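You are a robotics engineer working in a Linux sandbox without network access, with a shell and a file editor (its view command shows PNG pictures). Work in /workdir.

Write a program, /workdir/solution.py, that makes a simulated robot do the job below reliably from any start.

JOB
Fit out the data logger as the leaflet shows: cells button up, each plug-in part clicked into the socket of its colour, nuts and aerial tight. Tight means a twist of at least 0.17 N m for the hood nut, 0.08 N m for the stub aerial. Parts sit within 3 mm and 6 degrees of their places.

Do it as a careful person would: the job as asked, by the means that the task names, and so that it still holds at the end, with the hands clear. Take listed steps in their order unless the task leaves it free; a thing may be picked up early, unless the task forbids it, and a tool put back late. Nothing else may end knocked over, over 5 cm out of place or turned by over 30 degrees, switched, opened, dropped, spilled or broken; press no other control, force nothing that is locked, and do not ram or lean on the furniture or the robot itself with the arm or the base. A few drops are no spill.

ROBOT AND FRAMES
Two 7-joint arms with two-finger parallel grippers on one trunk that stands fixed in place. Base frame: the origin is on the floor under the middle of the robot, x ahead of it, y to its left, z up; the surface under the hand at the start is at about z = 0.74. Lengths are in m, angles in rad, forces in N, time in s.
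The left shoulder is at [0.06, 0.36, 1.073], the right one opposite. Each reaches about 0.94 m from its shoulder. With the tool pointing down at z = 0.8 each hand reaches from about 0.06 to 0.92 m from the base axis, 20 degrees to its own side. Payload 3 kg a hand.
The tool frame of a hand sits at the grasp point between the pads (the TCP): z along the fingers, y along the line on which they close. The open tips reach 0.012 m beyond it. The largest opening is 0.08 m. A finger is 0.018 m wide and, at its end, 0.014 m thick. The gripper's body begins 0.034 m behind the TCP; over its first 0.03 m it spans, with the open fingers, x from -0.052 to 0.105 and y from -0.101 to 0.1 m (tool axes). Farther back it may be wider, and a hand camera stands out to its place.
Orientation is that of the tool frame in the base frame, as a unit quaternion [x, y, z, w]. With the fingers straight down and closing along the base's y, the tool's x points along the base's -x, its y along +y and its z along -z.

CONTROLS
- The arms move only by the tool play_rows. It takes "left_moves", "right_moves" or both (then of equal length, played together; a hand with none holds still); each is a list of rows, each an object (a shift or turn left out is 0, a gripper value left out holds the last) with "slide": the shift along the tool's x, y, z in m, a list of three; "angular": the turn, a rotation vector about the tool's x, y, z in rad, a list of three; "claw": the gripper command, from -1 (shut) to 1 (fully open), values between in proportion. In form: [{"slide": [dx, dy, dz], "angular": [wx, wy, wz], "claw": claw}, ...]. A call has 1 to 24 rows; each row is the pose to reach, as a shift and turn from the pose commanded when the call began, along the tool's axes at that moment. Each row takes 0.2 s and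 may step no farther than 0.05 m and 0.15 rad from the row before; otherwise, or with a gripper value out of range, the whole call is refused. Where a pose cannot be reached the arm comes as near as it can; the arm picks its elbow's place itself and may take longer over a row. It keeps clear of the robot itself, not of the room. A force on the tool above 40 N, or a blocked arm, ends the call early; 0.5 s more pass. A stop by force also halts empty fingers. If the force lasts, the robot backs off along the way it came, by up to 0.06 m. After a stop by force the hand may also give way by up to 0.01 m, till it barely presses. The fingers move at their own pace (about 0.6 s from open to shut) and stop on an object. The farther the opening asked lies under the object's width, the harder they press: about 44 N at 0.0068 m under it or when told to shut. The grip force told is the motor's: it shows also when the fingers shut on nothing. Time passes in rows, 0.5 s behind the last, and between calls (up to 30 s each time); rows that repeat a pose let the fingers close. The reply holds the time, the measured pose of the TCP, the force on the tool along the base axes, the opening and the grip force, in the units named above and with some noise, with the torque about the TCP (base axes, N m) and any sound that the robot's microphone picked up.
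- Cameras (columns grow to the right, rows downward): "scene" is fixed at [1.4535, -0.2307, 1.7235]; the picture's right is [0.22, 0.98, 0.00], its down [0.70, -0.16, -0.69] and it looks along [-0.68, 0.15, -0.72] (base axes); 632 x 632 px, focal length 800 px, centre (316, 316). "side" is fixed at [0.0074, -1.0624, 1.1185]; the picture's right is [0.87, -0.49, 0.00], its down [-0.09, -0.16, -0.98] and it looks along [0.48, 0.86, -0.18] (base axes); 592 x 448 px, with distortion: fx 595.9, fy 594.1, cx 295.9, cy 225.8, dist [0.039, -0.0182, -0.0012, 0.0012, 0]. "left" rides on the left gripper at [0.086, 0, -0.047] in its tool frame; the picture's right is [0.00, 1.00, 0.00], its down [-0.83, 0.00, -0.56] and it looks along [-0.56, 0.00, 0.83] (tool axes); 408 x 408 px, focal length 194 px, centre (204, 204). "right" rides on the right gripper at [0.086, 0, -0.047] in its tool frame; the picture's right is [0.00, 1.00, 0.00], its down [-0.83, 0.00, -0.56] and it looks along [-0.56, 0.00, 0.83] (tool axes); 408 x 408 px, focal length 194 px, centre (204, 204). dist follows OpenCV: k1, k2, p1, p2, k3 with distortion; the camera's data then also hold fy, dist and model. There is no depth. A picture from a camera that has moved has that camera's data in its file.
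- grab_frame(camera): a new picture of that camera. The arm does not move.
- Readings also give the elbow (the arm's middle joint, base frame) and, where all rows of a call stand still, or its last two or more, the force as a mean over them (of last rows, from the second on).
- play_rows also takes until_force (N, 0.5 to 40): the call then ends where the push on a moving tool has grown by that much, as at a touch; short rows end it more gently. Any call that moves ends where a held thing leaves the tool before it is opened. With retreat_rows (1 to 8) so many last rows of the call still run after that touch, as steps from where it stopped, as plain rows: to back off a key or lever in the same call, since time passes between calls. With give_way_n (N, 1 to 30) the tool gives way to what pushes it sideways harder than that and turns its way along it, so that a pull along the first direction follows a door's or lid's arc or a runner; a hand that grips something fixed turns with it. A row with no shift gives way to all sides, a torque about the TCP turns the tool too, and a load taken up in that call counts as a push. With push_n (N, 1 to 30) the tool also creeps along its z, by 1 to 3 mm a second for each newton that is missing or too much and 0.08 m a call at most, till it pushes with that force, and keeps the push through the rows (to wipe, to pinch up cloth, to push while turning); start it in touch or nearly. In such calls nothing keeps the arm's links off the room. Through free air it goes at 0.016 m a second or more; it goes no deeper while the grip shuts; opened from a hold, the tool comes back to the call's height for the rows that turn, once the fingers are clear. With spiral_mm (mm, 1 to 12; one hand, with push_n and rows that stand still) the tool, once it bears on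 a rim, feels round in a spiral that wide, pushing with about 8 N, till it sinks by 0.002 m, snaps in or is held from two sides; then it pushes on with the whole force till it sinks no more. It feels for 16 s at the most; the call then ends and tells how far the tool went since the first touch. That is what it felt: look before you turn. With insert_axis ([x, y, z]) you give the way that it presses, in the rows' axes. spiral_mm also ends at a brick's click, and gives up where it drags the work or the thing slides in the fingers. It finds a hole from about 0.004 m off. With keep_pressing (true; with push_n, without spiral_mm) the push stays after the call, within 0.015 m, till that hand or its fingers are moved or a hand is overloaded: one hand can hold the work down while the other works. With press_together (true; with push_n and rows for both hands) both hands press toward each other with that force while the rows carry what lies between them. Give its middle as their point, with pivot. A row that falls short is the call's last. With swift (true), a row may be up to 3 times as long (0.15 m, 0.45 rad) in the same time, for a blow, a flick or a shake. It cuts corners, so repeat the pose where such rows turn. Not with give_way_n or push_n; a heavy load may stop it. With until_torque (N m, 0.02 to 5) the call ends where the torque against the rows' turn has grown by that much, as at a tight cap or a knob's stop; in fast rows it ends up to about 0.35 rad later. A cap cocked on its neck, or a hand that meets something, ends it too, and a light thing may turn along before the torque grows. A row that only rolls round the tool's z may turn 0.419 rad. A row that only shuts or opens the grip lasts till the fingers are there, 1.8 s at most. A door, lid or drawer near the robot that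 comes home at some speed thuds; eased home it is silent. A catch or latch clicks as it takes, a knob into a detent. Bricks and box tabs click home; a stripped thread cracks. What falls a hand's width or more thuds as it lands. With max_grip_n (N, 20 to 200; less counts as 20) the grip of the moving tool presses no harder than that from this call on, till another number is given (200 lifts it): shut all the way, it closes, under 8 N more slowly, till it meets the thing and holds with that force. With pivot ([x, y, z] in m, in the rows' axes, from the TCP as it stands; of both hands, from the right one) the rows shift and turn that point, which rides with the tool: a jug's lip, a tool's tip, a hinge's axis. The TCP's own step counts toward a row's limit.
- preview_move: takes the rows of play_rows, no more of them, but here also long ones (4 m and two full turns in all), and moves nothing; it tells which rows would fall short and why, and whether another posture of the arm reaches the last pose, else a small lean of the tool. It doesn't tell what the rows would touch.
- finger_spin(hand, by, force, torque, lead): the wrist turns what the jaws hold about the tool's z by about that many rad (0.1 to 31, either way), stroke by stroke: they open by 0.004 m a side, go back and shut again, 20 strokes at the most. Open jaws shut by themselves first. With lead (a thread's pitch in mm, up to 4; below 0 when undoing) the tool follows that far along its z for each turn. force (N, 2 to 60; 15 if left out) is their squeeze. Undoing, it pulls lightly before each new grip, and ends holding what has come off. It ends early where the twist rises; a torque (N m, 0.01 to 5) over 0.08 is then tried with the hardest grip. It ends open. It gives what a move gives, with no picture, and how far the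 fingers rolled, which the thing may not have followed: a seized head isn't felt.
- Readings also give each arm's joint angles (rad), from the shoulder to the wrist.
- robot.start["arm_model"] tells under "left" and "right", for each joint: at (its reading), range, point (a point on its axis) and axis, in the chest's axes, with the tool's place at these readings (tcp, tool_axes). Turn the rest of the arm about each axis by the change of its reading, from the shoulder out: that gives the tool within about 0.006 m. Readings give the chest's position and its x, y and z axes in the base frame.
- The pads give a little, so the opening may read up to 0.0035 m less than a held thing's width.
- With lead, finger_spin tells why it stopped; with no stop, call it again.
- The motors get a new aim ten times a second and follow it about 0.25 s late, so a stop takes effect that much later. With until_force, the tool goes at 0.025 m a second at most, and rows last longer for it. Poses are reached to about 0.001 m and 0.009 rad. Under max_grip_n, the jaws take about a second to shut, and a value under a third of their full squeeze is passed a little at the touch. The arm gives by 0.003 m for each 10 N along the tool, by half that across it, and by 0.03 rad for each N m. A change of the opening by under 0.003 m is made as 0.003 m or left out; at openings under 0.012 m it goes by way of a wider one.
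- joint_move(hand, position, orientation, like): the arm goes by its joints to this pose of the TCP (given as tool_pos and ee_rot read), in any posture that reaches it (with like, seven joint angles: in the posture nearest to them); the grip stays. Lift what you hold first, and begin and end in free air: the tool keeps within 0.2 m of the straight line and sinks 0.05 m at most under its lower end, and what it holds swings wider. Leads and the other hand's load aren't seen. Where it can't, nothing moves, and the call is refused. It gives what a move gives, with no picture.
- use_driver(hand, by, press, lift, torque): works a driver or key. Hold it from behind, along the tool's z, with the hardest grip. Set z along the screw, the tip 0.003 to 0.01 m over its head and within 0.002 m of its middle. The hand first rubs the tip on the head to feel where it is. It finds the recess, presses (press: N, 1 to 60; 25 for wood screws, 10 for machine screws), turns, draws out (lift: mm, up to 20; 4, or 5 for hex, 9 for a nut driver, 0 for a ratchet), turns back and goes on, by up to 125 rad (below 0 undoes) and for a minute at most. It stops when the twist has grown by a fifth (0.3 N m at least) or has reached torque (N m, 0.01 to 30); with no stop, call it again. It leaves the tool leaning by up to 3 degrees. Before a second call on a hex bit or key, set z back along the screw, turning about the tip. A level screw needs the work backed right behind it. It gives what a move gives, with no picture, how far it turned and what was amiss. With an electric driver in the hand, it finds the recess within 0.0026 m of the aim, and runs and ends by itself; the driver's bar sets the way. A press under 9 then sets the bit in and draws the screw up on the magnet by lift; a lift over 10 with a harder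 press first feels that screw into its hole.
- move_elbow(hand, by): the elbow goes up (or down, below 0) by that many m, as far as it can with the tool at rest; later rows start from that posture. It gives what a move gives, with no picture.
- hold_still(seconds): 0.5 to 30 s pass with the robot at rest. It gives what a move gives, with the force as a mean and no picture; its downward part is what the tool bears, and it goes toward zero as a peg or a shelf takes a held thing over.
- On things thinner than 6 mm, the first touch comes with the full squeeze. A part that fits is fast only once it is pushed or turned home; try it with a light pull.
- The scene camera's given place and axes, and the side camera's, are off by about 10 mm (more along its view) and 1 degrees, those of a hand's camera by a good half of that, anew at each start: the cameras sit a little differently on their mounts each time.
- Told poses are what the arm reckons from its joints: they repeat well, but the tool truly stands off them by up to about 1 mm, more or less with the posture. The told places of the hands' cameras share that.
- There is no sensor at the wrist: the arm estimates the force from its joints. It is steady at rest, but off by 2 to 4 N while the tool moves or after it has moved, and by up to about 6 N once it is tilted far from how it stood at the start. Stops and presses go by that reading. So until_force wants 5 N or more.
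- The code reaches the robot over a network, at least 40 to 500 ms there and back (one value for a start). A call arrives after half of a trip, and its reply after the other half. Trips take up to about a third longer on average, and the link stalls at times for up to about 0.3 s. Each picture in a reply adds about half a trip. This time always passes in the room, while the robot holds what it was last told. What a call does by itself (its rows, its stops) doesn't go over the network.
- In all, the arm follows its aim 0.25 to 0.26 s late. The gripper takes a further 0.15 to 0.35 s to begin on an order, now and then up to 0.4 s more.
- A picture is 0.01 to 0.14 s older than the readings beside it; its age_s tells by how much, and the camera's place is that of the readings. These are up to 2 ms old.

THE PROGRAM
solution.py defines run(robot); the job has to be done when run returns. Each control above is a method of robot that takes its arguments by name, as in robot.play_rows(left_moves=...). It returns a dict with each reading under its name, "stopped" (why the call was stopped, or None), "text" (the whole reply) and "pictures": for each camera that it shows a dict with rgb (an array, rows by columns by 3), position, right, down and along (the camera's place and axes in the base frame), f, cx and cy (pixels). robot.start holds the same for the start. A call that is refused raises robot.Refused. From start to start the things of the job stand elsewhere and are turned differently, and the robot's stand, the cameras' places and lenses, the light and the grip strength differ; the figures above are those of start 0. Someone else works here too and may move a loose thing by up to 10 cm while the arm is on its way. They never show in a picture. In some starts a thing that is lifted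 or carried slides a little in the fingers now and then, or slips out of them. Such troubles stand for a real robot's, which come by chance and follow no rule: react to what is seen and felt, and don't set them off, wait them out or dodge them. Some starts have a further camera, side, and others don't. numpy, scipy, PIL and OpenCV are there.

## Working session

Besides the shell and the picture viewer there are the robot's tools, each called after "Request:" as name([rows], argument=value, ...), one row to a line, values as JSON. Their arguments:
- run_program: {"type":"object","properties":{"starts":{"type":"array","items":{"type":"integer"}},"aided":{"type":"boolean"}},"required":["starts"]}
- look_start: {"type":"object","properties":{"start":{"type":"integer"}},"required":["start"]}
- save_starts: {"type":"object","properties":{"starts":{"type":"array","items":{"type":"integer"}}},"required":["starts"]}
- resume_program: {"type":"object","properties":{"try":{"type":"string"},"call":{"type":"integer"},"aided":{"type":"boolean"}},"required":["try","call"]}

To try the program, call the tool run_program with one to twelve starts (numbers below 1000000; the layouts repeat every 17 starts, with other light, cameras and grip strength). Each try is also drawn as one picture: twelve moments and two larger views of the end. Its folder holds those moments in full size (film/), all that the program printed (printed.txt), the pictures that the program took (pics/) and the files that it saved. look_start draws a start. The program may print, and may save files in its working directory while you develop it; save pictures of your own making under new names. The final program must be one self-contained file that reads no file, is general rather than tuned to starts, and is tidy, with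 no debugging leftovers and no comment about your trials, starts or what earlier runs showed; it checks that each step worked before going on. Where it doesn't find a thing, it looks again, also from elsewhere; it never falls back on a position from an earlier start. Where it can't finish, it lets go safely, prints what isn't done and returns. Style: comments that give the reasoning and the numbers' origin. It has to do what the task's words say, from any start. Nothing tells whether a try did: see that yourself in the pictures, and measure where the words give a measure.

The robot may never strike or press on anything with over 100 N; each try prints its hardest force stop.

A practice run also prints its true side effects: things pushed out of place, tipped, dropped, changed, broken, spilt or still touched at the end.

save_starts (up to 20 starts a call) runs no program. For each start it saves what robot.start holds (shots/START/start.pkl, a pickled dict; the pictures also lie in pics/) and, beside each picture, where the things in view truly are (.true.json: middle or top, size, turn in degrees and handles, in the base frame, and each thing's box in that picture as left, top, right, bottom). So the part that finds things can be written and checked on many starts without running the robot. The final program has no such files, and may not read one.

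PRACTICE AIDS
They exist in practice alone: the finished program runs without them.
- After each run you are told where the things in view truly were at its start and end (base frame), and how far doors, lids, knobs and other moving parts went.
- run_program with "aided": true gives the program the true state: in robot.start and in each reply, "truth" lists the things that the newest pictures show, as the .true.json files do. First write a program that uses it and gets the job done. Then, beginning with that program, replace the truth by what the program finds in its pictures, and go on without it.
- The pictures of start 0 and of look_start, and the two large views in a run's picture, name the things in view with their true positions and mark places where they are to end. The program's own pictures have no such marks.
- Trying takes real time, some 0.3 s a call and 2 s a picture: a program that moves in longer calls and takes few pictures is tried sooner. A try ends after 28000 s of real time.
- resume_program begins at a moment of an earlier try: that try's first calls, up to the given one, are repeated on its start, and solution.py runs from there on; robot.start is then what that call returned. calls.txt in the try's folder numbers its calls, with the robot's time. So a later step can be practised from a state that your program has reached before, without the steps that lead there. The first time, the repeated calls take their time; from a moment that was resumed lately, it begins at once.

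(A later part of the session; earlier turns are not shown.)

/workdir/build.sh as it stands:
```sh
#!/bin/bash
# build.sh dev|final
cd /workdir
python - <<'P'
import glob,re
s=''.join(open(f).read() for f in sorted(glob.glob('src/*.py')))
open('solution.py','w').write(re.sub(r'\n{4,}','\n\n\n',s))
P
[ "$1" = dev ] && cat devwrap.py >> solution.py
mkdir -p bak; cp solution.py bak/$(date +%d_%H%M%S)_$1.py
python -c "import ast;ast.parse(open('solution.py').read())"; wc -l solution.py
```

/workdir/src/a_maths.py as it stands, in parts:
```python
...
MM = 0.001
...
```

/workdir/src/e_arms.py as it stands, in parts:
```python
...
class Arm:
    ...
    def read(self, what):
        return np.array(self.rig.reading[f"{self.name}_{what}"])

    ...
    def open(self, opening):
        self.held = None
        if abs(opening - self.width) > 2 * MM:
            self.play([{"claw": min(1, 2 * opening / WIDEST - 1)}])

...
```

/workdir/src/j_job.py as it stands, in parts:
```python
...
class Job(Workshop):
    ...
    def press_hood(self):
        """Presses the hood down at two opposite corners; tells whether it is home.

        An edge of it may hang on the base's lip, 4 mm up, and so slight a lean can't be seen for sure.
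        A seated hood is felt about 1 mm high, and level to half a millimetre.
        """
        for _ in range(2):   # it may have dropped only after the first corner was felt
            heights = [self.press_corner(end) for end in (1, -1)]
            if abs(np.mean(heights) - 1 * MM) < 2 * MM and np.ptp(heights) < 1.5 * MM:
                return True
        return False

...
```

```bash
cd /workdir; python - <<'P'
p='src/j_job.py'
s=open(p).read()
s=s.replace("A seated hood is felt about 1 mm high, and level to half a millimetre.","A seated hood is felt within a millimetre of its height, and level to half of that.")
s=s.replace("if abs(np.mean(heights) - 1 * MM) < 2 * MM and np.ptp(heights) < 1.5 * MM:","if abs(np.mean(heights)) < 2.5 * MM and np.ptp(heights) < 1.5 * MM:")
open(p,'w').write(s)
P
python chk.py; cat src/j_job.py
```

```text
undefined set()
attrs? set()
once []
long 0


# ---------------------------------------------------------------- the job

# The twist to reach in N m: half as much again as asked for, since the wrist only estimates it.
TWISTS = {NUT: 0.25, AERIAL: 0.12}
# Push fits take up to about 25 N. This comes on top of a touch, and over 40 N the robot backs away.
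FIRM = 28


class Seating:
    """A part that stands in its seat but is not known to be home, and how it got there."""

    def __init__(self, arm, seat, clicks):
        self.arm, self.part, self.seat, self.clicks = arm, arm.held, seat, clicks
        self.hand = seat @ inverse(arm.hold)
        self.pushes = 0   # with the shut fingers, since it was let go
        self.felt_home = False

    def touching(self, point):
        """The hand's pose with its fingertips on a point of the part, if that is home."""
        return hand_pose(carry(self.seat, point) + FINGER_REACH * Z, lean_and_yaw(self.hand)[1])


class Job(Workshop):
    """Carries out the steps."""

    def __init__(self, robot):
        super().__init__(robot)
        self.seating = None   # of the part that was fitted last, until it is confirmed
        self.doubted = None   # where a last look lately failed to see a part
        self.jolted = False   # whether a falling part may have hit the fitted ones

    @property
    def todo(self):
        return ([self.seating.part.step] if self.seating else []) + self.open_steps

    def run(self):
        self.find_base()
        views = [view for arm in self.arms for view in self.calibrate(arm)]
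        self.persist(partial(self.take_stock, views))
        self.persist(self.secure_board)
        while self.todo:
            self.persist(self.advance)

    def take_stock(self, views):
        """A part that doesn't show yet is looked for again when its turn comes."""
        self.survey(views)
        return True

    def persist(self, action):
        """Repeats an action until it is through, with a fresh look after every trouble."""
        shaken, patience = False, 16
        while patience > 0:
            patience -= 1
            try:
                if shaken:
                    self.let_go()
                    self.seek_gone()
                    self.survey()
                    shaken = False
                if action():
                    return
            except Trouble as trouble:
                print(f"{self.todo[0].name}: {trouble}")
                self.gone += [trouble.gone] if trouble.gone else []
                self.jolted |= isinstance(trouble, Fall)
                patience -= 3 * isinstance(trouble, Lost)   # searches are long, and more of them show no more
                shaken = True
        raise Trouble("too many attempts have failed")

    def let_go(self):
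        for arm in self.arms:
            if arm.held:
                self.park(arm)

    def clear_hands(self):
        """Puts down what is held and takes the hands out of the way, as far as that can be done."""
        for action in (self.let_go, *(partial(self.rest, arm) for arm in self.arms)):
            try:
                action()
            except Trouble as trouble:
                print(f"While clearing the hands: {trouble}")

    def seat_of(self, step):
        host = next((part for part in self.fitted if part.kind is step.host), self.base)
        return host, host.pose @ step.seat

    def candidates(self, kind):
        parts = [part for part in self.loose if part.kind is kind]
        if not parts:
            raise Lost(f"no {kind.name} is to be seen")
        return parts

    def secure_board(self):
        """Brings the board nearer if, once the cells stand in the way, no hand could take it well."""
        board = self.candidates(BOARD)[0]
        *before, step = STEPS[:[step.kind for step in STEPS].index(BOARD) + 1]
        used = [part for part in self.loose if part.kind in (CELL, CANISTER, BOARD)]
        room = Room(self.kit, self.things(used) + [Part(s.kind, self.kit @ s.seat) for s in before])
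        plan = best_plan(self.arms, board, {"fit": 0}, room, self.kit @ step.seat)
        if plan.arm and (plan.grasp.cost < 3.5 or board.moves):
            return True
        self.fetch(board)
        return False

    def advance(self):
        """Works on the next step; tells whether its part is fitted now."""
        step = self.todo[0]
        if self.seating:
            self.drive_home(step)
        else:
            # What has fallen onto the logger is cleared away first.
            strays = [part for part in self.loose
                      if BASE.solids[0].gap(carry(inverse(self.kit), part.place) * (1, 1, 0)) < 10 * MM]
            if self.jolted and not any(part.kind is HOOD for part in strays):
                self.recheck()
            parts = strays[:1] or self.candidates(step.kind)
            part = parts[0] if len(parts) == 1 else min(parts, key=lambda part: self.plan(part, step).cost)
            arm = self.fetch(part, step if part.kind is step.kind and not self.jolted else None)
            if not arm:
                return False
            self.fit(arm, step)
        self.confirm(step)
        return True

    # ------------------------------------------------------------ taking parts

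    def plan(self, part, step, without=()):
        """The cheapest plan to fit a part in a step, or, failing that, to move it to a better place."""
        # Moving a part is a detour, and all the more so if it has not helped before.
        detour = 4 + 4 * part.moves if step else 0
        roles = {**({"fit": 0, "give": 0} if step else {}), "move": detour, "free": detour + 4}
        return best_plan(self.arms, part, roles, self.room([part, *without]), step and self.seat_of(step)[1])

    def in_the_way(self, part, step, cost):
        """The neighbour whose removal makes the part cheaper to get than that cost, if any."""
        def gap(other):
            return other.shape.gap(carry(inverse(other.pose), part.place)).item()

        near = sorted((other for other in self.loose
                       if other is not part and other.moves < 2 and gap(other) < 0.12), key=gap)[:6]
        efforts = [self.plan(other, None).cost + 4 + 4 * other.moves + 6 * other.kind.is_large
                   for other in near]
        totals = [effort + self.plan(part, step, [other]).cost if effort < cost else np.inf
                  for effort, other in zip(efforts, near)]
        if min(totals, default=np.inf) < cost:
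            return near[np.argmin(totals)]
        # Where no single one helps, they go one by one.
        return next((other for effort, other in zip(efforts, near) if effort < cost == np.inf), None)

    def fetch(self, part, step=None):
        """Gives the arm that holds the part ready to fit; None where a part was only moved."""
        views, plan = self.size_up(part, step)
        neighbour = self.in_the_way(part, step, plan.cost) if plan.cost > 7 else None
        if neighbour:
            views, plan = self.size_up(neighbour, None)
        if not plan.arm:
            raise Trouble(f"no hand can get at the {part.name}")
        self.failures.append(plan.grasp.pose)
        self.pick(plan.arm, plan.grasp, views)
        self.failures.pop()
        if plan.role in ("move", "free"):
            self.park(plan.arm)
            return None
        return self.hand_over(plan.arm, step) if plan.role == "give" else plan.arm

    def size_up(self, part, step):
        views = self.inspect(part)
        if not views:
            raise Trouble(f"the {part.name} is not where it was", part)
        return views, self.plan(part, step)

    def pick(self, arm, grasp, views):
        part = grasp.part
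        on_part, before = inverse(part.pose) @ grasp.pose, part.pose
        self.travel(arm, shift(z=40 * MM) @ grasp.pose, grasp.opening)
        # A last look shows whether someone has moved the part, and this posture's own small error.
        last = self.look(arm)
        search = self.search([last], [part])
        if search.track(part, (2, 2, 0.4), (0.1, 0.1, 3)) > 0.05 and distance(part.pose, before) < 4 * MM:
            fit_edges(part, [*views, last], leeway((2, 2, 0.3), (0.1, 0.1, 3)), search.known, (1.5,))
        else:
            part.pose = before
            # A part that was found in the same place again is merely hard to see from here.
            if self.doubted is None or distance(self.doubted, before) > 3 * MM:
                self.doubted = before
                self.loose.remove(part)
                raise Trouble(f"the {part.name} seems to have moved", part)
        goal = part.pose @ on_part
        goal[2, 3] = grasp.pose[2, 3]
        # The arm's own error is the same along one line, so the second move takes it out.
        arm.move(shift(z=22 * MM) @ goal, speed=0.06)
        arm.feel_to(goal)
        self.close_on(arm, grasp)
        self.loose.remove(part)
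        arm.take(part, grasp.hold)
        if arm.move(shift(z=25 * MM) @ arm.pose, until_force=FIRM + 4):
            arm.open(grasp.opening)
            raise Trouble(f"the {part.name} doesn't come free", part)

    def close_on(self, arm, grasp):
        arm.shut()
        width = arm.width
        if not -grasp.slack < width - grasp.width < 3 * MM:
            arm.open(grasp.opening)
            if width < 2 * MM and grasp.part:
                self.dismiss(grasp.part)
                raise Trouble("the fingers closed on nothing", grasp.part)
            raise Trouble(f"the fingers closed to {width / MM:.0f} mm, not {grasp.width / MM:.0f} mm")

    def check_hold(self, arm, views, also=()):
        """Measures how the part sits in the fingers, where it may have slid or swivelled."""
        part, tool, hold = arm.held, arm.pose, arm.hold
        search, best = self.search(views, also=also), presence(part.kind)
        # A swivel that matches hardly better than a mere shift is an error of the picture.
        guesses = (0, 0.3, 0), (0, 3 if part.kind.is_large else 8, 0.06), (-35, 8, 0.15), (35, 8, 0.15)
        for angle, swivel, margin in guesses:
            # Seen from one side, a wide swivel may match by chance, so it is the last resort.
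            if angle == 0 or arm.hold is hold and not part.kind.is_large:
                part.pose = tool @ spin(angle * DEG * Y) @ hold
                quality = search.track(part, (1.5, 0.2, 3), (0.3, swivel, 0.3), tool[:3, :3])
                if quality > best + margin:
                    best, arm.hold = quality, inverse(tool) @ part.pose
        part.pose = tool @ arm.hold

    def hand_over(self, giver, step):
        """Passes a part held by its foot to the other hand, which takes it by its head."""
        part, taker = giver.held, self.rig.other(giver)
        plan = handover(giver, part.kind, giver.hold, giver.width, self.seat_of(step)[1], self.room())
        if plan is None:
            raise Trouble(f"the {part.name} can't be handed over as it is held")
        grasp = plan.grasp
        self.travel(giver, plan.offer)
        ready = grasp.pose @ shift(z=-45 * MM)
        self.carry_over(taker, shift(y=taker.side * 0.09) @ ready, grasp.opening)
        taker.move(ready)
        try:
            views = [self.look(giver), self.look(taker)]
            self.check_hold(giver, views, [view.hand for view in views])
            goal = giver.pose @ giver.hold @ inverse(grasp.hold)
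            if hands_gap(giver.width, inverse(giver.pose) @ goal, grasp.opening) < 1 * MM:
                raise Trouble(f"the {part.name} has slid too far to be handed over")
            taker.move(goal @ shift(z=-22 * MM), speed=0.06)
            taker.feel_to(goal)
            self.close_on(taker, grasp)
            giver.held = None
            taker.take(part, grasp.hold)
            giver.open(giver.width + 18 * MM)
        finally:
            taker.move(taker.pose @ shift(z=-50 * MM), speed=0.1)
            giver.move(shift(y=giver.side * 0.1) @ giver.pose)
        return taker

    def park(self, arm):
        """Puts the held part down on a free place."""
        part = arm.held
        self.travel(arm, shift(z=30 * MM) @ parking(arm, self.room()))
        self.check_hold(arm, [self.look(arm)])
        goal = parking(arm, self.room())
        self.travel(arm, shift(z=12 * MM) @ goal)
        arm.move(shift(z=-3 * MM) @ goal, speed=0.008, until_force=TOUCH)
        part.pose, part.moves = arm.pose @ arm.hold, part.moves + 1
        self.loose.append(part)
        arm.release()

    # ------------------------------------------------------------ fitting parts

    def fit(self, arm, step):
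        """Brings the held part into its seat, pushes or turns it home and lets go."""
        part, clicks = arm.held, self.rig.clicks
        for _ in range(3):
            seat = self.aim(arm, step)
            if self.insert(arm, step, seat @ inverse(arm.hold)):
                break
            arm.withdraw()
        else:
            raise Trouble(f"the {part.name} finds no way in")
        part.pose, part.step = seat, step
        self.seating, arm.held = Seating(arm, seat, clicks), None
        self.fitted.append(part)
        if part.kind in TWISTS:
            self.tighten(arm, TWISTS[part.kind])
        else:
            arm.release()

    def aim(self, arm, step):
        """Holds the part above its seat and looks at both; gives the seat as seen from there."""
        part, (host, seat) = arm.held, self.seat_of(step)
        _, seat = placing(arm, part.kind, arm.hold, arm.width, seat, self.room())
        if seat is None:
            raise Trouble(f"the hand has no room to fit the {part.name}")
        self.travel(arm, shift(z=step.entry + 16 * MM) @ seat @ inverse(arm.hold))
        view, hold = self.look(arm), arm.hold
        self.check_hold(arm, [view])
        if angle_between(hold[:3, 2], arm.hold[:3, 2]) > 20 * DEG:   # the hand has no room to lean so far
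            raise Trouble(f"the {part.name} has swivelled in the fingers")
        # Seen from this very posture, the host is off by the same millimetre as the hand.
        seen = Thing(host.shape, host.pose)
        fit_edges(seen, [view], leeway((1, 1, 0.3), (0.05, 0.05, 0.4)), [part, *self.things([host])])
        return seen.pose @ inverse(host.pose) @ seat

    def insert(self, arm, step, goal):
        """Lowers the hand to the goal, feeling for the hole and pushing; tells whether the part is in."""
        def depth():
            return step.entry - (arm.pose[2, 3] - goal[2, 3])

        clicks = self.rig.clicks
        arm.feel_to(shift(z=step.entry + 6 * MM) @ goal)
        arm.move(shift(z=-1 * MM) @ goal, speed=0.012, until_force=TOUCH)
        # On a rim the pads give by a millimetre at the first touch, and by two under a firm push.
        for on_rim, trust in ((1.3 * MM, 0.5), (2.5 * MM, 1), (2.5 * MM, 0)):
            if depth() < on_rim:
                arm.feel_round()
            if step.kind in TWISTS:
                if depth() > 2.5 * MM:
                    break
                continue
            if step.kind is not HOOD:
                # Feeling round drags the hand aside, so the hole lies between there and the aim.
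                aside = (arm.pose - goal)[:2, 3] * (1 - trust)
                arm.push(shift(*aside) @ goal, 15 if step.kind is BOARD else FIRM)
            elif depth() < step.entry - 2 * MM:
                arm.jiggle()
            if self.rig.clicks > clicks or not step.clicks and depth() > step.entry - 2 * MM:
                return True
        return depth() > 2.5 * MM

    def tighten(self, arm, twist):
        """Turns a nut or the aerial until the twist rises, then tries it again in a harder grip."""
        tight = False
        try:
            for _ in range(7):   # a call turns by some 16 rad, and a nut needs 38
                why = self.rig.call("finger_spin", hand=arm.name, by=1 if tight else 31,
                                    force=45 if tight else 28, torque=twist, lead=1.0)
                if tight and "torque asked" in why:
                    return
                if "no room" in why:
                    break
                tight = "torque asked" in why
                arm.unwind()
            raise Trouble("it doesn't get tight")
        finally:
            arm.release()

    def drive_home(self, step):
        """Works a part the rest of the way in where it stands; pulling it out could lift its host."""
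        seating = self.seating
        arm, part = seating.arm, seating.part
        if part.kind in TWISTS:
            self.rest(arm)   # by that way the arm comes back in a fresh posture
            self.travel(arm, shift(z=30 * MM) @ seating.hand, 2 * part.shape.corners[:, 0].max() + 10 * MM)
            arm.feel_to(seating.hand)
            self.tighten(arm, TWISTS[part.kind])
            seating.felt_home = True
        else:
            goal = seating.touching(part.shape.corners[:, 2].max() * Z)
            self.travel(arm, shift(z=step.entry + 10 * MM) @ goal, 0)
            arm.move(goal, until_force=TOUCH)
            # If a straight push fails, the part is cocked; later ones drag its top to either side.
            arm.push(goal @ shift(x=(0, 3, -3)[seating.pushes % 3] * MM), FIRM + 2)
            height = arm.pose[2, 3] - goal[2, 3]
            arm.withdraw()
            # The top of a seated part is felt up to 2 mm off.
            seating.pushes, seating.felt_home = seating.pushes + 1, height < 2.2 * MM
            # Only a part that is not there, or that stays on the rim, can be fetched anew.
            if height < -5 * MM or seating.pushes >= 3 and height > step.entry - 0.5 * MM:
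                self.write_off()

    def write_off(self):
        """Strikes the last part off the fitted ones, so that it is sought and fitted anew."""
        part, self.seating = self.fitted.pop(), None
        raise Trouble(f"the {part.name} is not in its place", part)

    def errors(self, part, seat, views):
        """Whether a part is off its seat, and whether it stands too high."""
        part.pose = seat
        quality = self.search(views, [part]).track(part, (1, 1, 5), 1 if part.kind.is_large else (2, 2, 1))
        *aside, above = part.place - seat[:3, 3]
        tilted = angle_between(part.pose[:3, 2], seat[:3, 2]) > 5 * DEG
        return quality < presence(part.kind) or np.hypot(*aside) > 3 * MM or tilted, above > 2.5 * MM

    def press_corner(self, end):
        """Presses on the hood's corner at one end; gives how far above its seat that is then felt."""
        arm, seat = self.seating.arm, self.seating.seat
        # Of the two diagonals, this one has its nearer corner at the end that lies farther from the arm.
        corner = seat[:3, :3].T @ (55 * end, 105 * end * arm.side, 65) * MM
        goal = self.seating.touching(corner)
        self.travel(arm, shift(z=28 * MM) @ goal, 0)
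        arm.move(shift(z=-10 * MM) @ goal, speed=0.008, until_force=15)
        height = arm.pose[2, 3] - goal[2, 3]
        arm.withdraw()
        return height

    def press_hood(self):
        """Presses the hood down at two opposite corners; tells whether it is home.

        An edge of it may hang on the base's lip, 4 mm up, and so slight a lean can't be seen for sure.
        A seated hood is felt within a millimetre of its height, and level to half of that.
        """
        for _ in range(2):   # it may have dropped only after the first corner was felt
            heights = [self.press_corner(end) for end in (1, -1)]
            if abs(np.mean(heights)) < 2.5 * MM and np.ptp(heights) < 1.5 * MM:
                return True
        return False

    def confirm(self, step):
        """Makes sure that the part is home, by its click, by feel or by looking."""
        seating = self.seating
        part, seat = seating.part, seating.seat
        if step.clicks:
            # Sight would mislead here, as a socket looks much like the part of its colour.
            off, high = False, self.rig.clicks == seating.clicks
        elif part.kind is HOOD:
            off, high = not self.press_hood(), False
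        else:
            views = [self.look(seating.arm)]
            # One view will do for a small part that looks right.
            off, high = self.errors(part, seat, views)
            if part.kind is BOARD or off or high:
                off, high = self.errors(part, seat, views + self.look_round(part))
        if off or high and part.kind is BOARD:
            self.write_off()
        if high and not seating.felt_home:
            raise Trouble(f"the {part.name} is not home yet")
        part.pose = frame((*part.place[:2], seat[2, 3]), swing(part.pose[:3, 2], Z) @ part.pose[:3, :3])
        self.seating = None

    def recheck(self):
        """Makes sure that the parts which merely stand in their seats still do."""
        covered = any(part.kind is HOOD for part in self.fitted)
        for part in [part for part in self.fitted if part.kind in (CELL, CANISTER) and not covered]:
            seat = part.pose
            off, _ = self.errors(part, seat, self.look_round(part))
            part.pose = seat
            if off:
                self.fitted.remove(part)
                raise Trouble(f"the {part.name} has been knocked out of its seat", part)
        self.jolted = False


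def run(robot):
    job = Job(robot)
    try:
        job.run()
    except Trouble as trouble:
        print(f"Giving up, as {trouble}. Not done: {', '.join(step.name for step in job.todo)}.")
    finally:
        if job.base:
            job.clear_hands()
```

```bash
cd /workdir; cat src/i_shop.py; cat src/e_arms.py
```

```text
# ---------------------------------------------------------------- the workplace

class Step:
    """One part to fit: its seat in its host's frame (mm), and how far above that it first may touch."""

    def __init__(self, kind, host, place, entry, yaw=0, name=None):
        self.kind, self.host, self.entry, self.name = kind, host, entry * MM, name or kind.name
        self.seat = frame(np.array(place) * MM, turn(yaw * DEG * Z))
        self.clicks = host is BOARD


# In the leaflet's order. The base's floor is 8 mm high, its rails 20 mm, the hood's top 73 mm.
STEPS = ([Step(CELL, None, (*at, 34), 14, name=f"cell {i + 1}") for i, at in enumerate(CUPS)]
         + [Step(CANISTER, None, (*RING, 26), 11), Step(BOARD, None, (-32, 0, 20), 6)]
         + [Step(kind, BOARD, (SOCKET_X, SOCKETS[kind.colour][0],
                               SOCKET_TOP - TONGUE - kind.shape.corners[:, 2].min() / MM), TONGUE, 90)
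            for kind in PLUGS + MODULES]
         + [Step(HOOD, None, (0, 0, 8), 15)]
         + [Step(NUT, None, (*at, 83.5), 12, name=f"nut {i + 1}") for i, at in enumerate(STUDS)]
         + [Step(AERIAL, HOOD, (0, 0, 82.4 + 33), 10)])


class Workshop:
    """What the robot knows of the table, and how it looks and moves there."""

    def __init__(self, robot):
        self.rig = Rig(robot)
        self.arms = self.rig.arms
        self.base = None
        self.loose, self.fitted = [], []
        self.gone = []       # parts that have left their places and are yet to be looked for
        self.phantoms = []   # parts that proved not to be where they seemed
        self.failures = []   # the hand's poses in grasps that have failed

    @property
    def kit(self):
        return self.base.pose

    @property
    def open_steps(self):
        return [step for step in STEPS if not any(part.step is step for part in self.fitted)]

    def things(self, without=()):
        """Everything that is known to stand on the table."""
        fixed = [Thing(shape, self.kit) for shape in (HOLDERS, RACK, LEAFLET)]
        return [thing for thing in [self.base, *fixed, *self.fitted, *self.loose] if thing not in without]

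    def room(self, without=()):
        return Room(self.kit, self.things(without) + self.gone, self.failures)

    def search(self, views, sought=(), also=()):
        if not views:
            raise Trouble("no hand can look there")
        known = self.things(sought)
        for index, part in enumerate(self.fitted):
            if part.kind is HOOD and part in known:   # what it covers explains nothing in a picture
                known = self.things([*sought, self.base, *self.fitted[:index]])
        floors = [carry(self.kit, solid.corners) for solid in BASE.solids[:1] + RACK.solids]
        floors += [part.pieces()[0] for part in known if isinstance(part, Part) and part.kind.is_large]
        return Search(views, self.kit, known + list(also), HeightMap(self.kit, floors))

    # ------------------------------------------------------------ moving

    def travel(self, arm, goal, opening=None):
        """Takes a hand to the goal, after sending the other aside if that may be in the way."""
        other = self.rig.other(arm)
        nearest = max(other.side * arm.pose[1, 3], other.side * goal[1, 3])
        # A hand is 0.2 m wide, and its forearm needs room too.
        if not other.held and other.side * other.pose[1, 3] < min(nearest + 0.36, 0.45):
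            self.rest(other)
        self.carry_over(arm, goal, opening)

    def carry_over(self, arm, goal, opening=None):
        """Swings to the goal; failing that, by a detour or higher up."""
        upright = hand_pose(goal[:3, 3] + (0, 0.05 * arm.side, 0.05), lean_and_yaw(goal)[1])
        for detour, spare in ((None, 0), (upright, 0), (self.rest_pose(arm), 0), (None, 0.04), (None, 0.09)):
            if detour is not None:
                with suppress(NoWay):
                    self.hop(arm, detour)
            with suppress(NoWay):
                return self.hop(arm, goal, opening, spare)
        raise NoWay(f"the {arm.name} arm finds no way to its goal")

    def hop(self, arm, goal, opening=None, spare=0.0):
        """Goes up, across and down to the goal, high enough to clear everything on the way."""
        first, last = self.route(arm, goal, opening, spare)
        if distance(first, arm.pose) > 1 * MM:
            arm.move(first)
        if opening is not None:
            arm.open(opening)
        if not is_near(last, arm.pose, 2 * MM):
            arm.swing_to(last)
        if distance(last, goal) > 1 * MM:
            arm.feel_to(goal)

    def route(self, arm, goal, opening, spare):
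        """The ends of a swing, so high above the hand and the goal that its whole arc is clear."""
        ends, room, shares = [arm.pose, goal], self.room(), np.linspace(0, 1, 40)
        points = hand_at(np.eye(4), max(arm.width, opening or 0))
        if arm.held:
            points = np.vstack([points, carry(arm.hold, arm.held.shape.bulk)])
        for _ in range(8):
            first, last = (arm.solve(end) for end in ends)
            if last is None:
                break
            postures = np.linspace(arm.read("joint angles") if first is None else first, last, len(shares))
            poses = [arm.forward(joints)[0] for joints in postures]
            # Where the arm's present posture stands in for the first end's, that lies higher.
            higher = (ends[0][2, 3] - poses[0][2, 3]) * (1 - shares) * (first is None)
            lifts = np.array([room.lift(carry(pose, points)) for pose in poses]) + spare - higher
            if max(pose[2, 3] for pose in poses + ends) > max(HIGHEST, arm.pose[2, 3] + 10 * MM):
                break
            if lifts.max() < 0:
                return ends
            # Each end rises by what is missing near it.
            ends = [shift(z=np.max((lifts + 4 * MM) * np.minimum(2 * near, 1), initial=0)) @ end
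                    for end, near in zip(ends, (1 - shares, shares))]
        raise NoWay(f"the {arm.name} arm has no clear way")

    @staticmethod
    def rest_pose(arm):
        return hand_pose((0.34, 0.47 * arm.side, 1.0))

    def rest(self, arm):
        self.carry_over(arm, self.rest_pose(arm), None if arm.held else WIDEST)

    # ------------------------------------------------------------ looking

    def look(self, arm):
        self.rig.call("hold_still", seconds=0.5)   # the arm is still settling when a move returns
        return View(arm, self.rig.robot.grab_frame(camera=arm.name)["pictures"][arm.name])

    def view_of(self, arm, target, eye, yaw=None):
        """Looks at the target from the eye, or from an easier place; gives one view or none."""
        room = self.room()
        yaws = np.arange(-180, 180, 30) * DEG if yaw is None else [yaw]
        now = arm.wound_yaw(arm.pose)
        easier = arm.shoulder + 0.4 * unit((eye - arm.shoulder) * (1, 1, 0)) - 0.03 * Z - eye
        for retreat in np.arange(0, min(np.linalg.norm(easier), 0.3), 0.03):
            options = []
            for turned, pitch in itertools.product(yaws, np.array([30, 15, 0, -15, -30]) * DEG):
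                pose = hand_pose((0, 0, 0), turned, pitch)
                pose[:3, 3] = eye + retreat * unit(easier) - (pose @ arm.mount)[:3, 3]
                # The aerial, 67 mm high, might stand there unrecognised.
                pose[2, 3] += max(0, self.kit[2, 3] + 70 * MM - hand_at(pose, WIDEST)[:, 2].min())
                x, y, depth = carry(inverse(pose @ arm.mount), target)
                # The fingers fill the picture from 0.3 of the focal length below its middle.
                if abs(x) < 0.65 * depth and -0.7 * depth < y < 0.12 * depth:
                    cost = np.hypot(x, y + 0.2 * depth) / depth + abs(pitch) + abs(arm.wound_yaw(pose) - now)
                    options.append((cost, pose))
            for _, pose in sorted(options, key=lambda option: option[0]):
                if room.lift(hand_at(pose, WIDEST)) < -8 * MM and awkwardness(arm, pose) < np.inf:
                    with suppress(NoWay):
                        self.travel(arm, pose, WIDEST)
                        return [self.look(arm)]
                    break
        return []

    def look_round(self, part, scale=1.0):
        """Views of a part's place from three sides, at so many times the nearest useful distance."""
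        target = carry(part.pose, part.kind.sign.middle)
        arm, scale = self.arms[int(target[1] < 0)], scale + 0.6 * part.kind.is_large
        return [view for offset in ((-0.06, 0.06, 0.125), (0.03, 0, 0.135), (-0.06, -0.06, 0.125))
                for view in self.view_of(arm, target, target + scale * np.array(offset))]

    def tour(self, arm, stops, jitter):
        """Views of places given in the kit's frame."""
        targets = [carry(self.kit, (x + jitter, y + jitter, 0)) for x, y in stops]
        return [view for target in targets
                for view in self.view_of(arm, target, target + (-0.08 + 2 * jitter, 0, 0.23), 0)]

    def find_base(self):
        """Finds the base roughly: from where the hands are, or else from above other places."""
        for place in (None, (0.55, 0.25), (0.55, 0.45), (0.4, 0.15), (0.65, 0.35)):
            for arm in self.arms:
                if place:
                    arm.swing_to(hand_pose((place[0], arm.side * place[1], 1.07), pitch=10 * DEG))
                match, pose = rough_kit(self.look(arm))
                if match > BASE_MATCH:
                    self.base = Thing(BASE, pose)
                    return
        raise Trouble("the logger's base is nowhere to be seen")

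    def calibrate(self, arm):
        """Finds how the camera truly sits on the hand, from views of the base with the wrist turned."""
        for height in (0.22, 0.25, 0.28):
            views, middle = [], self.base.place
            for yaw in np.array([-100, -50, 50, 0]) * DEG * arm.side:
                views += self.view_of(arm, middle, middle + height * Z - 0.07 * turn(yaw * Z) @ X, yaw)
            if len(views) >= 3:
                rough_mount(arm, views)
                match, pose = max(map(rough_kit, views), key=lambda found: found[0])
                base = Thing(BASE, pose)
                if match > BASE_MATCH and fit_mount(arm, base, views) < 0.6:   # a right fit leaves 0.3 px
                    self.base = base
                    return views
        raise Trouble(f"the {arm.name} camera can't be calibrated")

    def missing(self):
        """The kinds of the parts that are still to fit and not known to be anywhere."""
        kinds = [step.kind for step in self.open_steps]
        for part in self.loose + [arm.held for arm in self.arms if arm.held]:
            kinds.remove(part.kind)
        return kinds

    def rivals(self, part):
        """The missing kinds of which one may have been taken for this part."""
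        return [kind for kind in self.missing() if kind.resembles(part.kind)]

    def gather(self, views, middle, reach):
        """Books the missing parts that show in the views; a faint one has to pass a closer look."""
        for _ in range(4):
            if not self.missing():
                return
            found = self.search(views).find(self.missing(), middle, reach, self.phantoms)
            if not found:
                return
            self.loose += found
            for part in found:
                if part.quality < 0.33 and part in self.loose:
                    self.inspect(part)

    def survey(self, views=()):
        """Looks all over the table for the missing parts; then farther round, and from elsewhere."""
        left, right = self.arms
        views = list(views)
        for jitter in (0, 0.04, -0.04):
            if not self.missing():
                return
            views += self.tour(left, [(0.05, 0.3), (-0.05, 0.24), (0.1, 0.03), (-0.17, 0.05)], jitter)
            views += self.tour(right, [(-0.13, -0.18), (0.02, -0.18), (0.17, -0.2), (0.17, -0.36),
                                       (0.02, -0.37), (-0.13, -0.37)], jitter)
            if jitter:
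                views += self.tour(right, [(-0.27, -0.4), (-0.27, -0.18), (0, -0.04)], jitter)
                views += self.tour(left, [(0, 0.1), (-0.27, 0.1), (-0.22, 0.3)], jitter)
                for part in list(self.loose):
                    if part in self.loose and self.rivals(part):
                        self.inspect(part)
            self.gather(views, carry(self.kit, (-0.04, -0.04, 0)), (0.33, 0.49))
            views = views[-6:]
        if self.missing():
            self.phantoms.clear()   # one of them may have been there after all

    def seek_gone(self):
        """Looks for each part that has gone round the place where it would have landed."""
        while self.gone:
            part = self.gone[0]
            air = HeightMap(self.kit, pieces_of(self.things())).air(carry(part.pose, part.shape.bulk))
            part.pose = shift(z=-max(air, 0)) @ part.pose
            views = self.look_round(part, 1.7)
            self.gone.remove(part)
            self.gather(views, part.place, 0.15)

    def inspect(self, part):
        """Takes a close look at a part and its neighbours. Gives the views; none if it is not there."""
        views, target = self.look_round(part), carry(part.pose, part.kind.sign.middle)
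        near = [part] + [other for other in self.loose if other is not part and not other.kind.is_large
                         and distance(other.pose, part.pose) < 70 * MM]
        kinds = [other.kind for other in near] + self.rivals(part)
        found, seen = self.search(views, near).find(kinds, target, 90 * MM), []
        pairs = sorted(itertools.product(near, found), key=lambda pair: distance(pair[0].pose, pair[1].pose))
        for other, new in pairs:
            if new.kind is other.kind and other not in seen and new not in seen:
                other.pose, other.quality = new.pose, new.quality
                seen += [other, new]
        rivals = [new for new in found if new not in seen and new.quality > 1.5 * presence(new.kind)]
        self.loose += rivals
        mistaken = any(distance(new.pose, part.pose) < new.shape.radius for new in rivals)
        # A part in a cup or a socket is mostly hidden, which only tracking allows for.
        if part in seen or (not mistaken
                            and self.search(views, [part]).track(part, 2, 3) > 1.5 * presence(part.kind)):
            return views
        self.dismiss(part)
        return []

    def dismiss(self, part):
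        """Strikes off a part that has proved not to be there."""
        self.loose.remove(part)
        self.phantoms.append(Part(part.kind, part.pose))


# ---------------------------------------------------------------- arms

class Trouble(Exception):
    """A step went wrong in a way that a fresh look and another attempt may mend.

    Where a part has gone from its place, the trouble comes with it, at its last known pose.
    """

    def __init__(self, what, gone=None):
        super().__init__(what)
        self.gone = gone


class Fall(Trouble):
    """A part has slipped out of the fingers."""


class Lost(Trouble):
    """A search of the whole table has not shown a part."""


class NoWay(Trouble):
    """The arm has not set out, as it has no clear way or the robot has refused the call."""


WIDEST = 80 * MM
TOUCH = 8          # N; the force reading wanders by up to 6 N
LEAST_BEND = 0.8   # the elbow is straight at 0.47 rad; this leaves a centimetre of reach spare


def told_pose(picture):
    axes = np.transpose([picture["right"], picture["down"], picture["along"]])
    return frame(picture["position"], Rotation.from_matrix(axes).as_matrix())


def lean_and_yaw(pose):
    """Splits a hand's attitude into a turn about the vertical and then a lean from straight down."""
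    lean = swing(-Z, pose[:3, 2])
    return turn_of(lean), heading((lean.T @ pose[:3, :3] @ DOWN)[:, 0])


def is_near(goal, pose, within):
    error = difference(goal, pose)
    return np.linalg.norm(error[:3]) < within and np.linalg.norm(error[3:]) < within / 0.12


class Arm:
    """One arm: its readings, its kinematics and its moves."""

    def __init__(self, rig, name):
        self.rig, self.name = rig, name
        self.side = 1 if name == "left" else -1
        start = rig.reading
        model = start["arm_model"][name]
        chest = frame(start["chest position"], np.transpose(start["chest axes"]))
        self.at = np.array(model["at"])
        # Near the end of the last joint the arm would swing its elbow out to help, so keep well off.
        self.lowest, self.highest = np.transpose(model["range"]) + np.outer((1, -1), [0.08] * 6 + [0.3])
        self.pivots = carry(chest, model["point"])
        self.axes = unit(np.array(model["axis"]) @ chest[:3, :3].T)
        axes = Rotation.from_matrix(np.transpose(model["tool_axes"])).as_matrix()
        self.tool_at = chest @ frame(model["tcp"], axes)
        self.shoulder = self.pivots[1]
        self.told_mount = inverse(self.pose) @ told_pose(start["pictures"][name])
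        self.mount = self.told_mount   # the camera in the tool frame, until it is calibrated
        self.light = None   # the bare table's tones in its camera
        # The part in the fingers, its pose in the tool frame and the opening when it was taken.
        self.held = self.hold = self.held_width = None

    def read(self, what):
        return np.array(self.rig.reading[f"{self.name}_{what}"])

    @property
    def pose(self):
        return frame(self.read("tool_pos"), Rotation.from_quat(self.read("ee_rot")).as_matrix())

    @property
    def width(self):
        return float(self.read("width"))

    def to_wrist(self, pose):
        return pose[:3, 3] - 0.2 * pose[:3, 2] - self.shoulder

    def wound_yaw(self, pose):
        """The hand's yaw, counted the way round that the last joint can go."""
        middle = heading(self.to_wrist(pose)) + self.side * (self.lowest[6] + self.highest[6]) / 2
        return middle + wrapped(lean_and_yaw(pose)[1] - middle)

    def forward(self, joints):
        """The tool's pose and Jacobian at these joint angles."""
        moved, axes, pivots = np.eye(4), [], []
        for axis, pivot, angle in zip(self.axes, self.pivots, joints - self.at):
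            axes.append(moved[:3, :3] @ axis)
            pivots.append(carry(moved, pivot))
            rotation = turn(axis * angle)
            moved = moved @ frame(pivot - rotation @ pivot, rotation)
        pose = moved @ self.tool_at
        return pose, np.hstack([np.cross(axes, pose[:3, 3] - pivots), axes]).T

    def solve(self, pose):
        """Joint angles for a pose with the elbow up; None if it is out of reach."""
        reach = self.to_wrist(pose)
        if np.linalg.norm(reach) > 0.85 or np.hypot(*reach[:2]) < 0.2:
            return None
        bearing = heading(reach)
        roll = self.side * (self.wound_yaw(pose) - bearing)
        joints = np.array([-self.side * bearing, 0.2, 0, 2, 0, 1, roll])
        for _ in range(30):
            joints = np.clip(joints, self.lowest, self.highest)
            reached, jacobian = self.forward(joints)
            error = difference(pose, reached)
            if np.linalg.norm(error[:3]) < 1 * MM and np.linalg.norm(error[3:]) < 0.01:
                return joints if joints[3] > LEAST_BEND else None
            # The third joint swings the elbow out sideways, so it is used least.
            freedom = jacobian * np.array([1, 1, 0.05, 1, 1, 1, 1])
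            step = freedom.T @ np.linalg.solve(freedom @ jacobian.T + 1e-4 * np.eye(6), error)
            joints = joints + step * min(1, 0.4 / abs(step).max())
        return None

    def play(self, rows, **options):
        """Plays rows and gives why they stopped; only where options ask for a stop is that no trouble."""
        why = self.rig.call("play_rows", **{f"{self.name}_moves": rows}, **options)
        if why and not options:
            raise Trouble(why)
        return why

    def rows_to(self, goal, speed):
        way = inverse(self.pose) @ goal
        slide, angular = way[:3, 3], turn_of(way)
        # Rows take 0.2 s and may turn 0.15 rad; the first and the last are half as long.
        count = int(max(np.linalg.norm(slide) / (0.2 * speed), np.linalg.norm(angular) / 0.1)) + 1
        return [dict(slide=(t * slide).tolist(), angular=(t * angular).tolist())
                for t in np.r_[spread(min(count, 23), 1), 1]]

    def move(self, goal, speed=0.2, **options):
        """Goes straight to a goal nearby; gives why it stopped, where options ask for a stop."""
        why = self.play(self.rows_to(goal, speed), **options)
        if not why and not is_near(goal, self.pose, 6 * MM):
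            raise Trouble(f"the {self.name} arm fell short")
        return why

    def feel_to(self, goal):
        """Moves gently, and raises if the hand meets something before it is all but there."""
        if self.move(goal, until_force=TOUCH) and distance(goal, self.pose) > 2.5 * MM:
            raise Trouble(f"the {self.name} hand met something")

    def push(self, goal, force):
        """Pushes straight down toward the goal with about that force.

        Stretched out, the arm yields by 0.5 mm per N, so it aims deeper. It yields at its joints and
        would thus push outward too, which cocks a part; aiming inward by a quarter as much cancels that.
        At 5 mm/s the stop's lag adds only 3 N.
        """
        way = -Z - 0.25 * unit(self.to_wrist(goal) * (1, 1, 0))
        deeper = shift(*(0.5 * MM * force * way)) @ goal
        if not self.play(self.rows_to(deeper, 0.005), until_force=force):
            # Only a stop takes the load off by itself.
            self.play([{"slide": (inverse(deeper) @ self.pose)[:3, 3].tolist()}])

    def feel_round(self):
        """Seeks the hole under a part that stands on its rim."""
        self.play([{}] * 8, push_n=10, spiral_mm=4, insert_axis=(-self.pose[2, :3]).tolist())

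    def jiggle(self):
        """Circles and twists a wide part under a light push, so that it drops over a lip or a pin.

        The play there is about 1 mm, and the arm yields by nearly as much again.
        """
        rows = [dict(slide=[1.7 * MM * np.cos(angle), 1.7 * MM * np.sin(angle), 0],
                     angular=[0, 0, 1 * DEG * np.sin(1.5 * angle)])
                for angle in np.arange(22) * 4 * np.pi / 22]
        self.play(rows + [{}, {}], push_n=10)

    def unwind(self):
        """Rolls the open hand till its last joint is in the middle of its range."""
        way = (self.lowest[6] + self.highest[6]) / 2 - self.read("joint angles")[6]
        self.move(self.pose @ spin(-self.side * way * Z))

    def swing_to(self, goal):
        """Goes by the joints into the elbow-up posture; over long ways, rows let the elbow drift."""
        joints = self.solve(goal)
        if joints is None:
            raise NoWay(f"the {self.name} arm can't reach so far")
        why = self.rig.call("joint_move", hand=self.name, position=goal[:3, 3].tolist(), like=joints.tolist(),
                            orientation=Rotation.from_matrix(goal[:3, :3]).as_quat().tolist())
        if why:
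            raise Trouble(why)

    def withdraw(self):
        """Goes straight up in one row, as pressing may leave the commanded pose well too deep."""
        self.play([{"slide": (48 * MM * self.pose[2, :3]).tolist()}])

    def open(self, opening):
        self.held = None
        if abs(opening - self.width) > 2 * MM:
            self.play([{"claw": min(1, 2 * opening / WIDEST - 1)}])

    def release(self):
        self.open(self.width + 10 * MM)
        self.withdraw()

    def shut(self):
        # A limit above the full squeeze takes nothing from it, but the jaws meet the part gently.
        self.play([{"claw": -1}], max_grip_n=80)

    def take(self, part, hold):
        self.held, self.hold, self.held_width = part, hold, self.width

    def check_grip(self):
        """Raises if the fingers have closed further on the held part."""
        if self.held and self.width < self.held_width - 3 * MM:
            part, self.held = self.held, None
            self.rig.call("hold_still", seconds=1)   # time enough for empty fingers to shut
            if self.width > 2 * MM:
                self.take(part, self.hold)
                raise Trouble(f"the {part.name} has twisted in the fingers")
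            part.pose = self.pose @ self.hold
            raise Fall(f"the {part.name} has left the fingers", part)


class Rig:
    """The robot: both arms and the newest readings."""

    def __init__(self, robot):
        self.robot, self.reading = robot, robot.start
        self.clicks = 0   # how many have been heard
        self.arms = [Arm(self, "left"), Arm(self, "right")]

    def call(self, control, **arguments):
        """Gives why the call was stopped, or an empty text."""
        try:
            self.reading = getattr(self.robot, control)(**arguments)
        except self.robot.Refused as refusal:
            raise NoWay(f"{control} was refused ({refusal})") from None
        self.clicks += "snap" in self.reading["text"].partition("heard:")[2]
        for arm in self.arms:
            arm.check_grip()
        return self.reading["stopped"] or ""

    def other(self, arm):
        return self.arms[arm is self.arms[0]]
```

```bash
cd /workdir; rm -f hook.py resume.pkl; ./build.sh final; cp solution.py bak/final_run034.py; rm -rf bak/src_run034; cp -r src bak/src_run034; grep -nE "open\(|pickle|truth|import |print\(|start [0-9]|trial|debug" solution.py | grep -v "arm.open\|self.open\|giver.open\|def open"; md5sum solution.py
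```

```text
2351 solution.py
15:import itertools
16:from contextlib import suppress
17:from functools import cached_property, lru_cache, partial
19:import cv2
20:import numpy as np
21:from scipy.spatial.transform import Rotation
1966:                print(f"{self.todo[0].name}: {trouble}")
1984:                print(f"While clearing the hands: {trouble}")
2348:        print(f"Giving up, as {trouble}. Not done: {', '.join(step.name for step in job.todo)}.")
ba1f4a210e1a3135bb337c5bf553a0aa  solution.py
```

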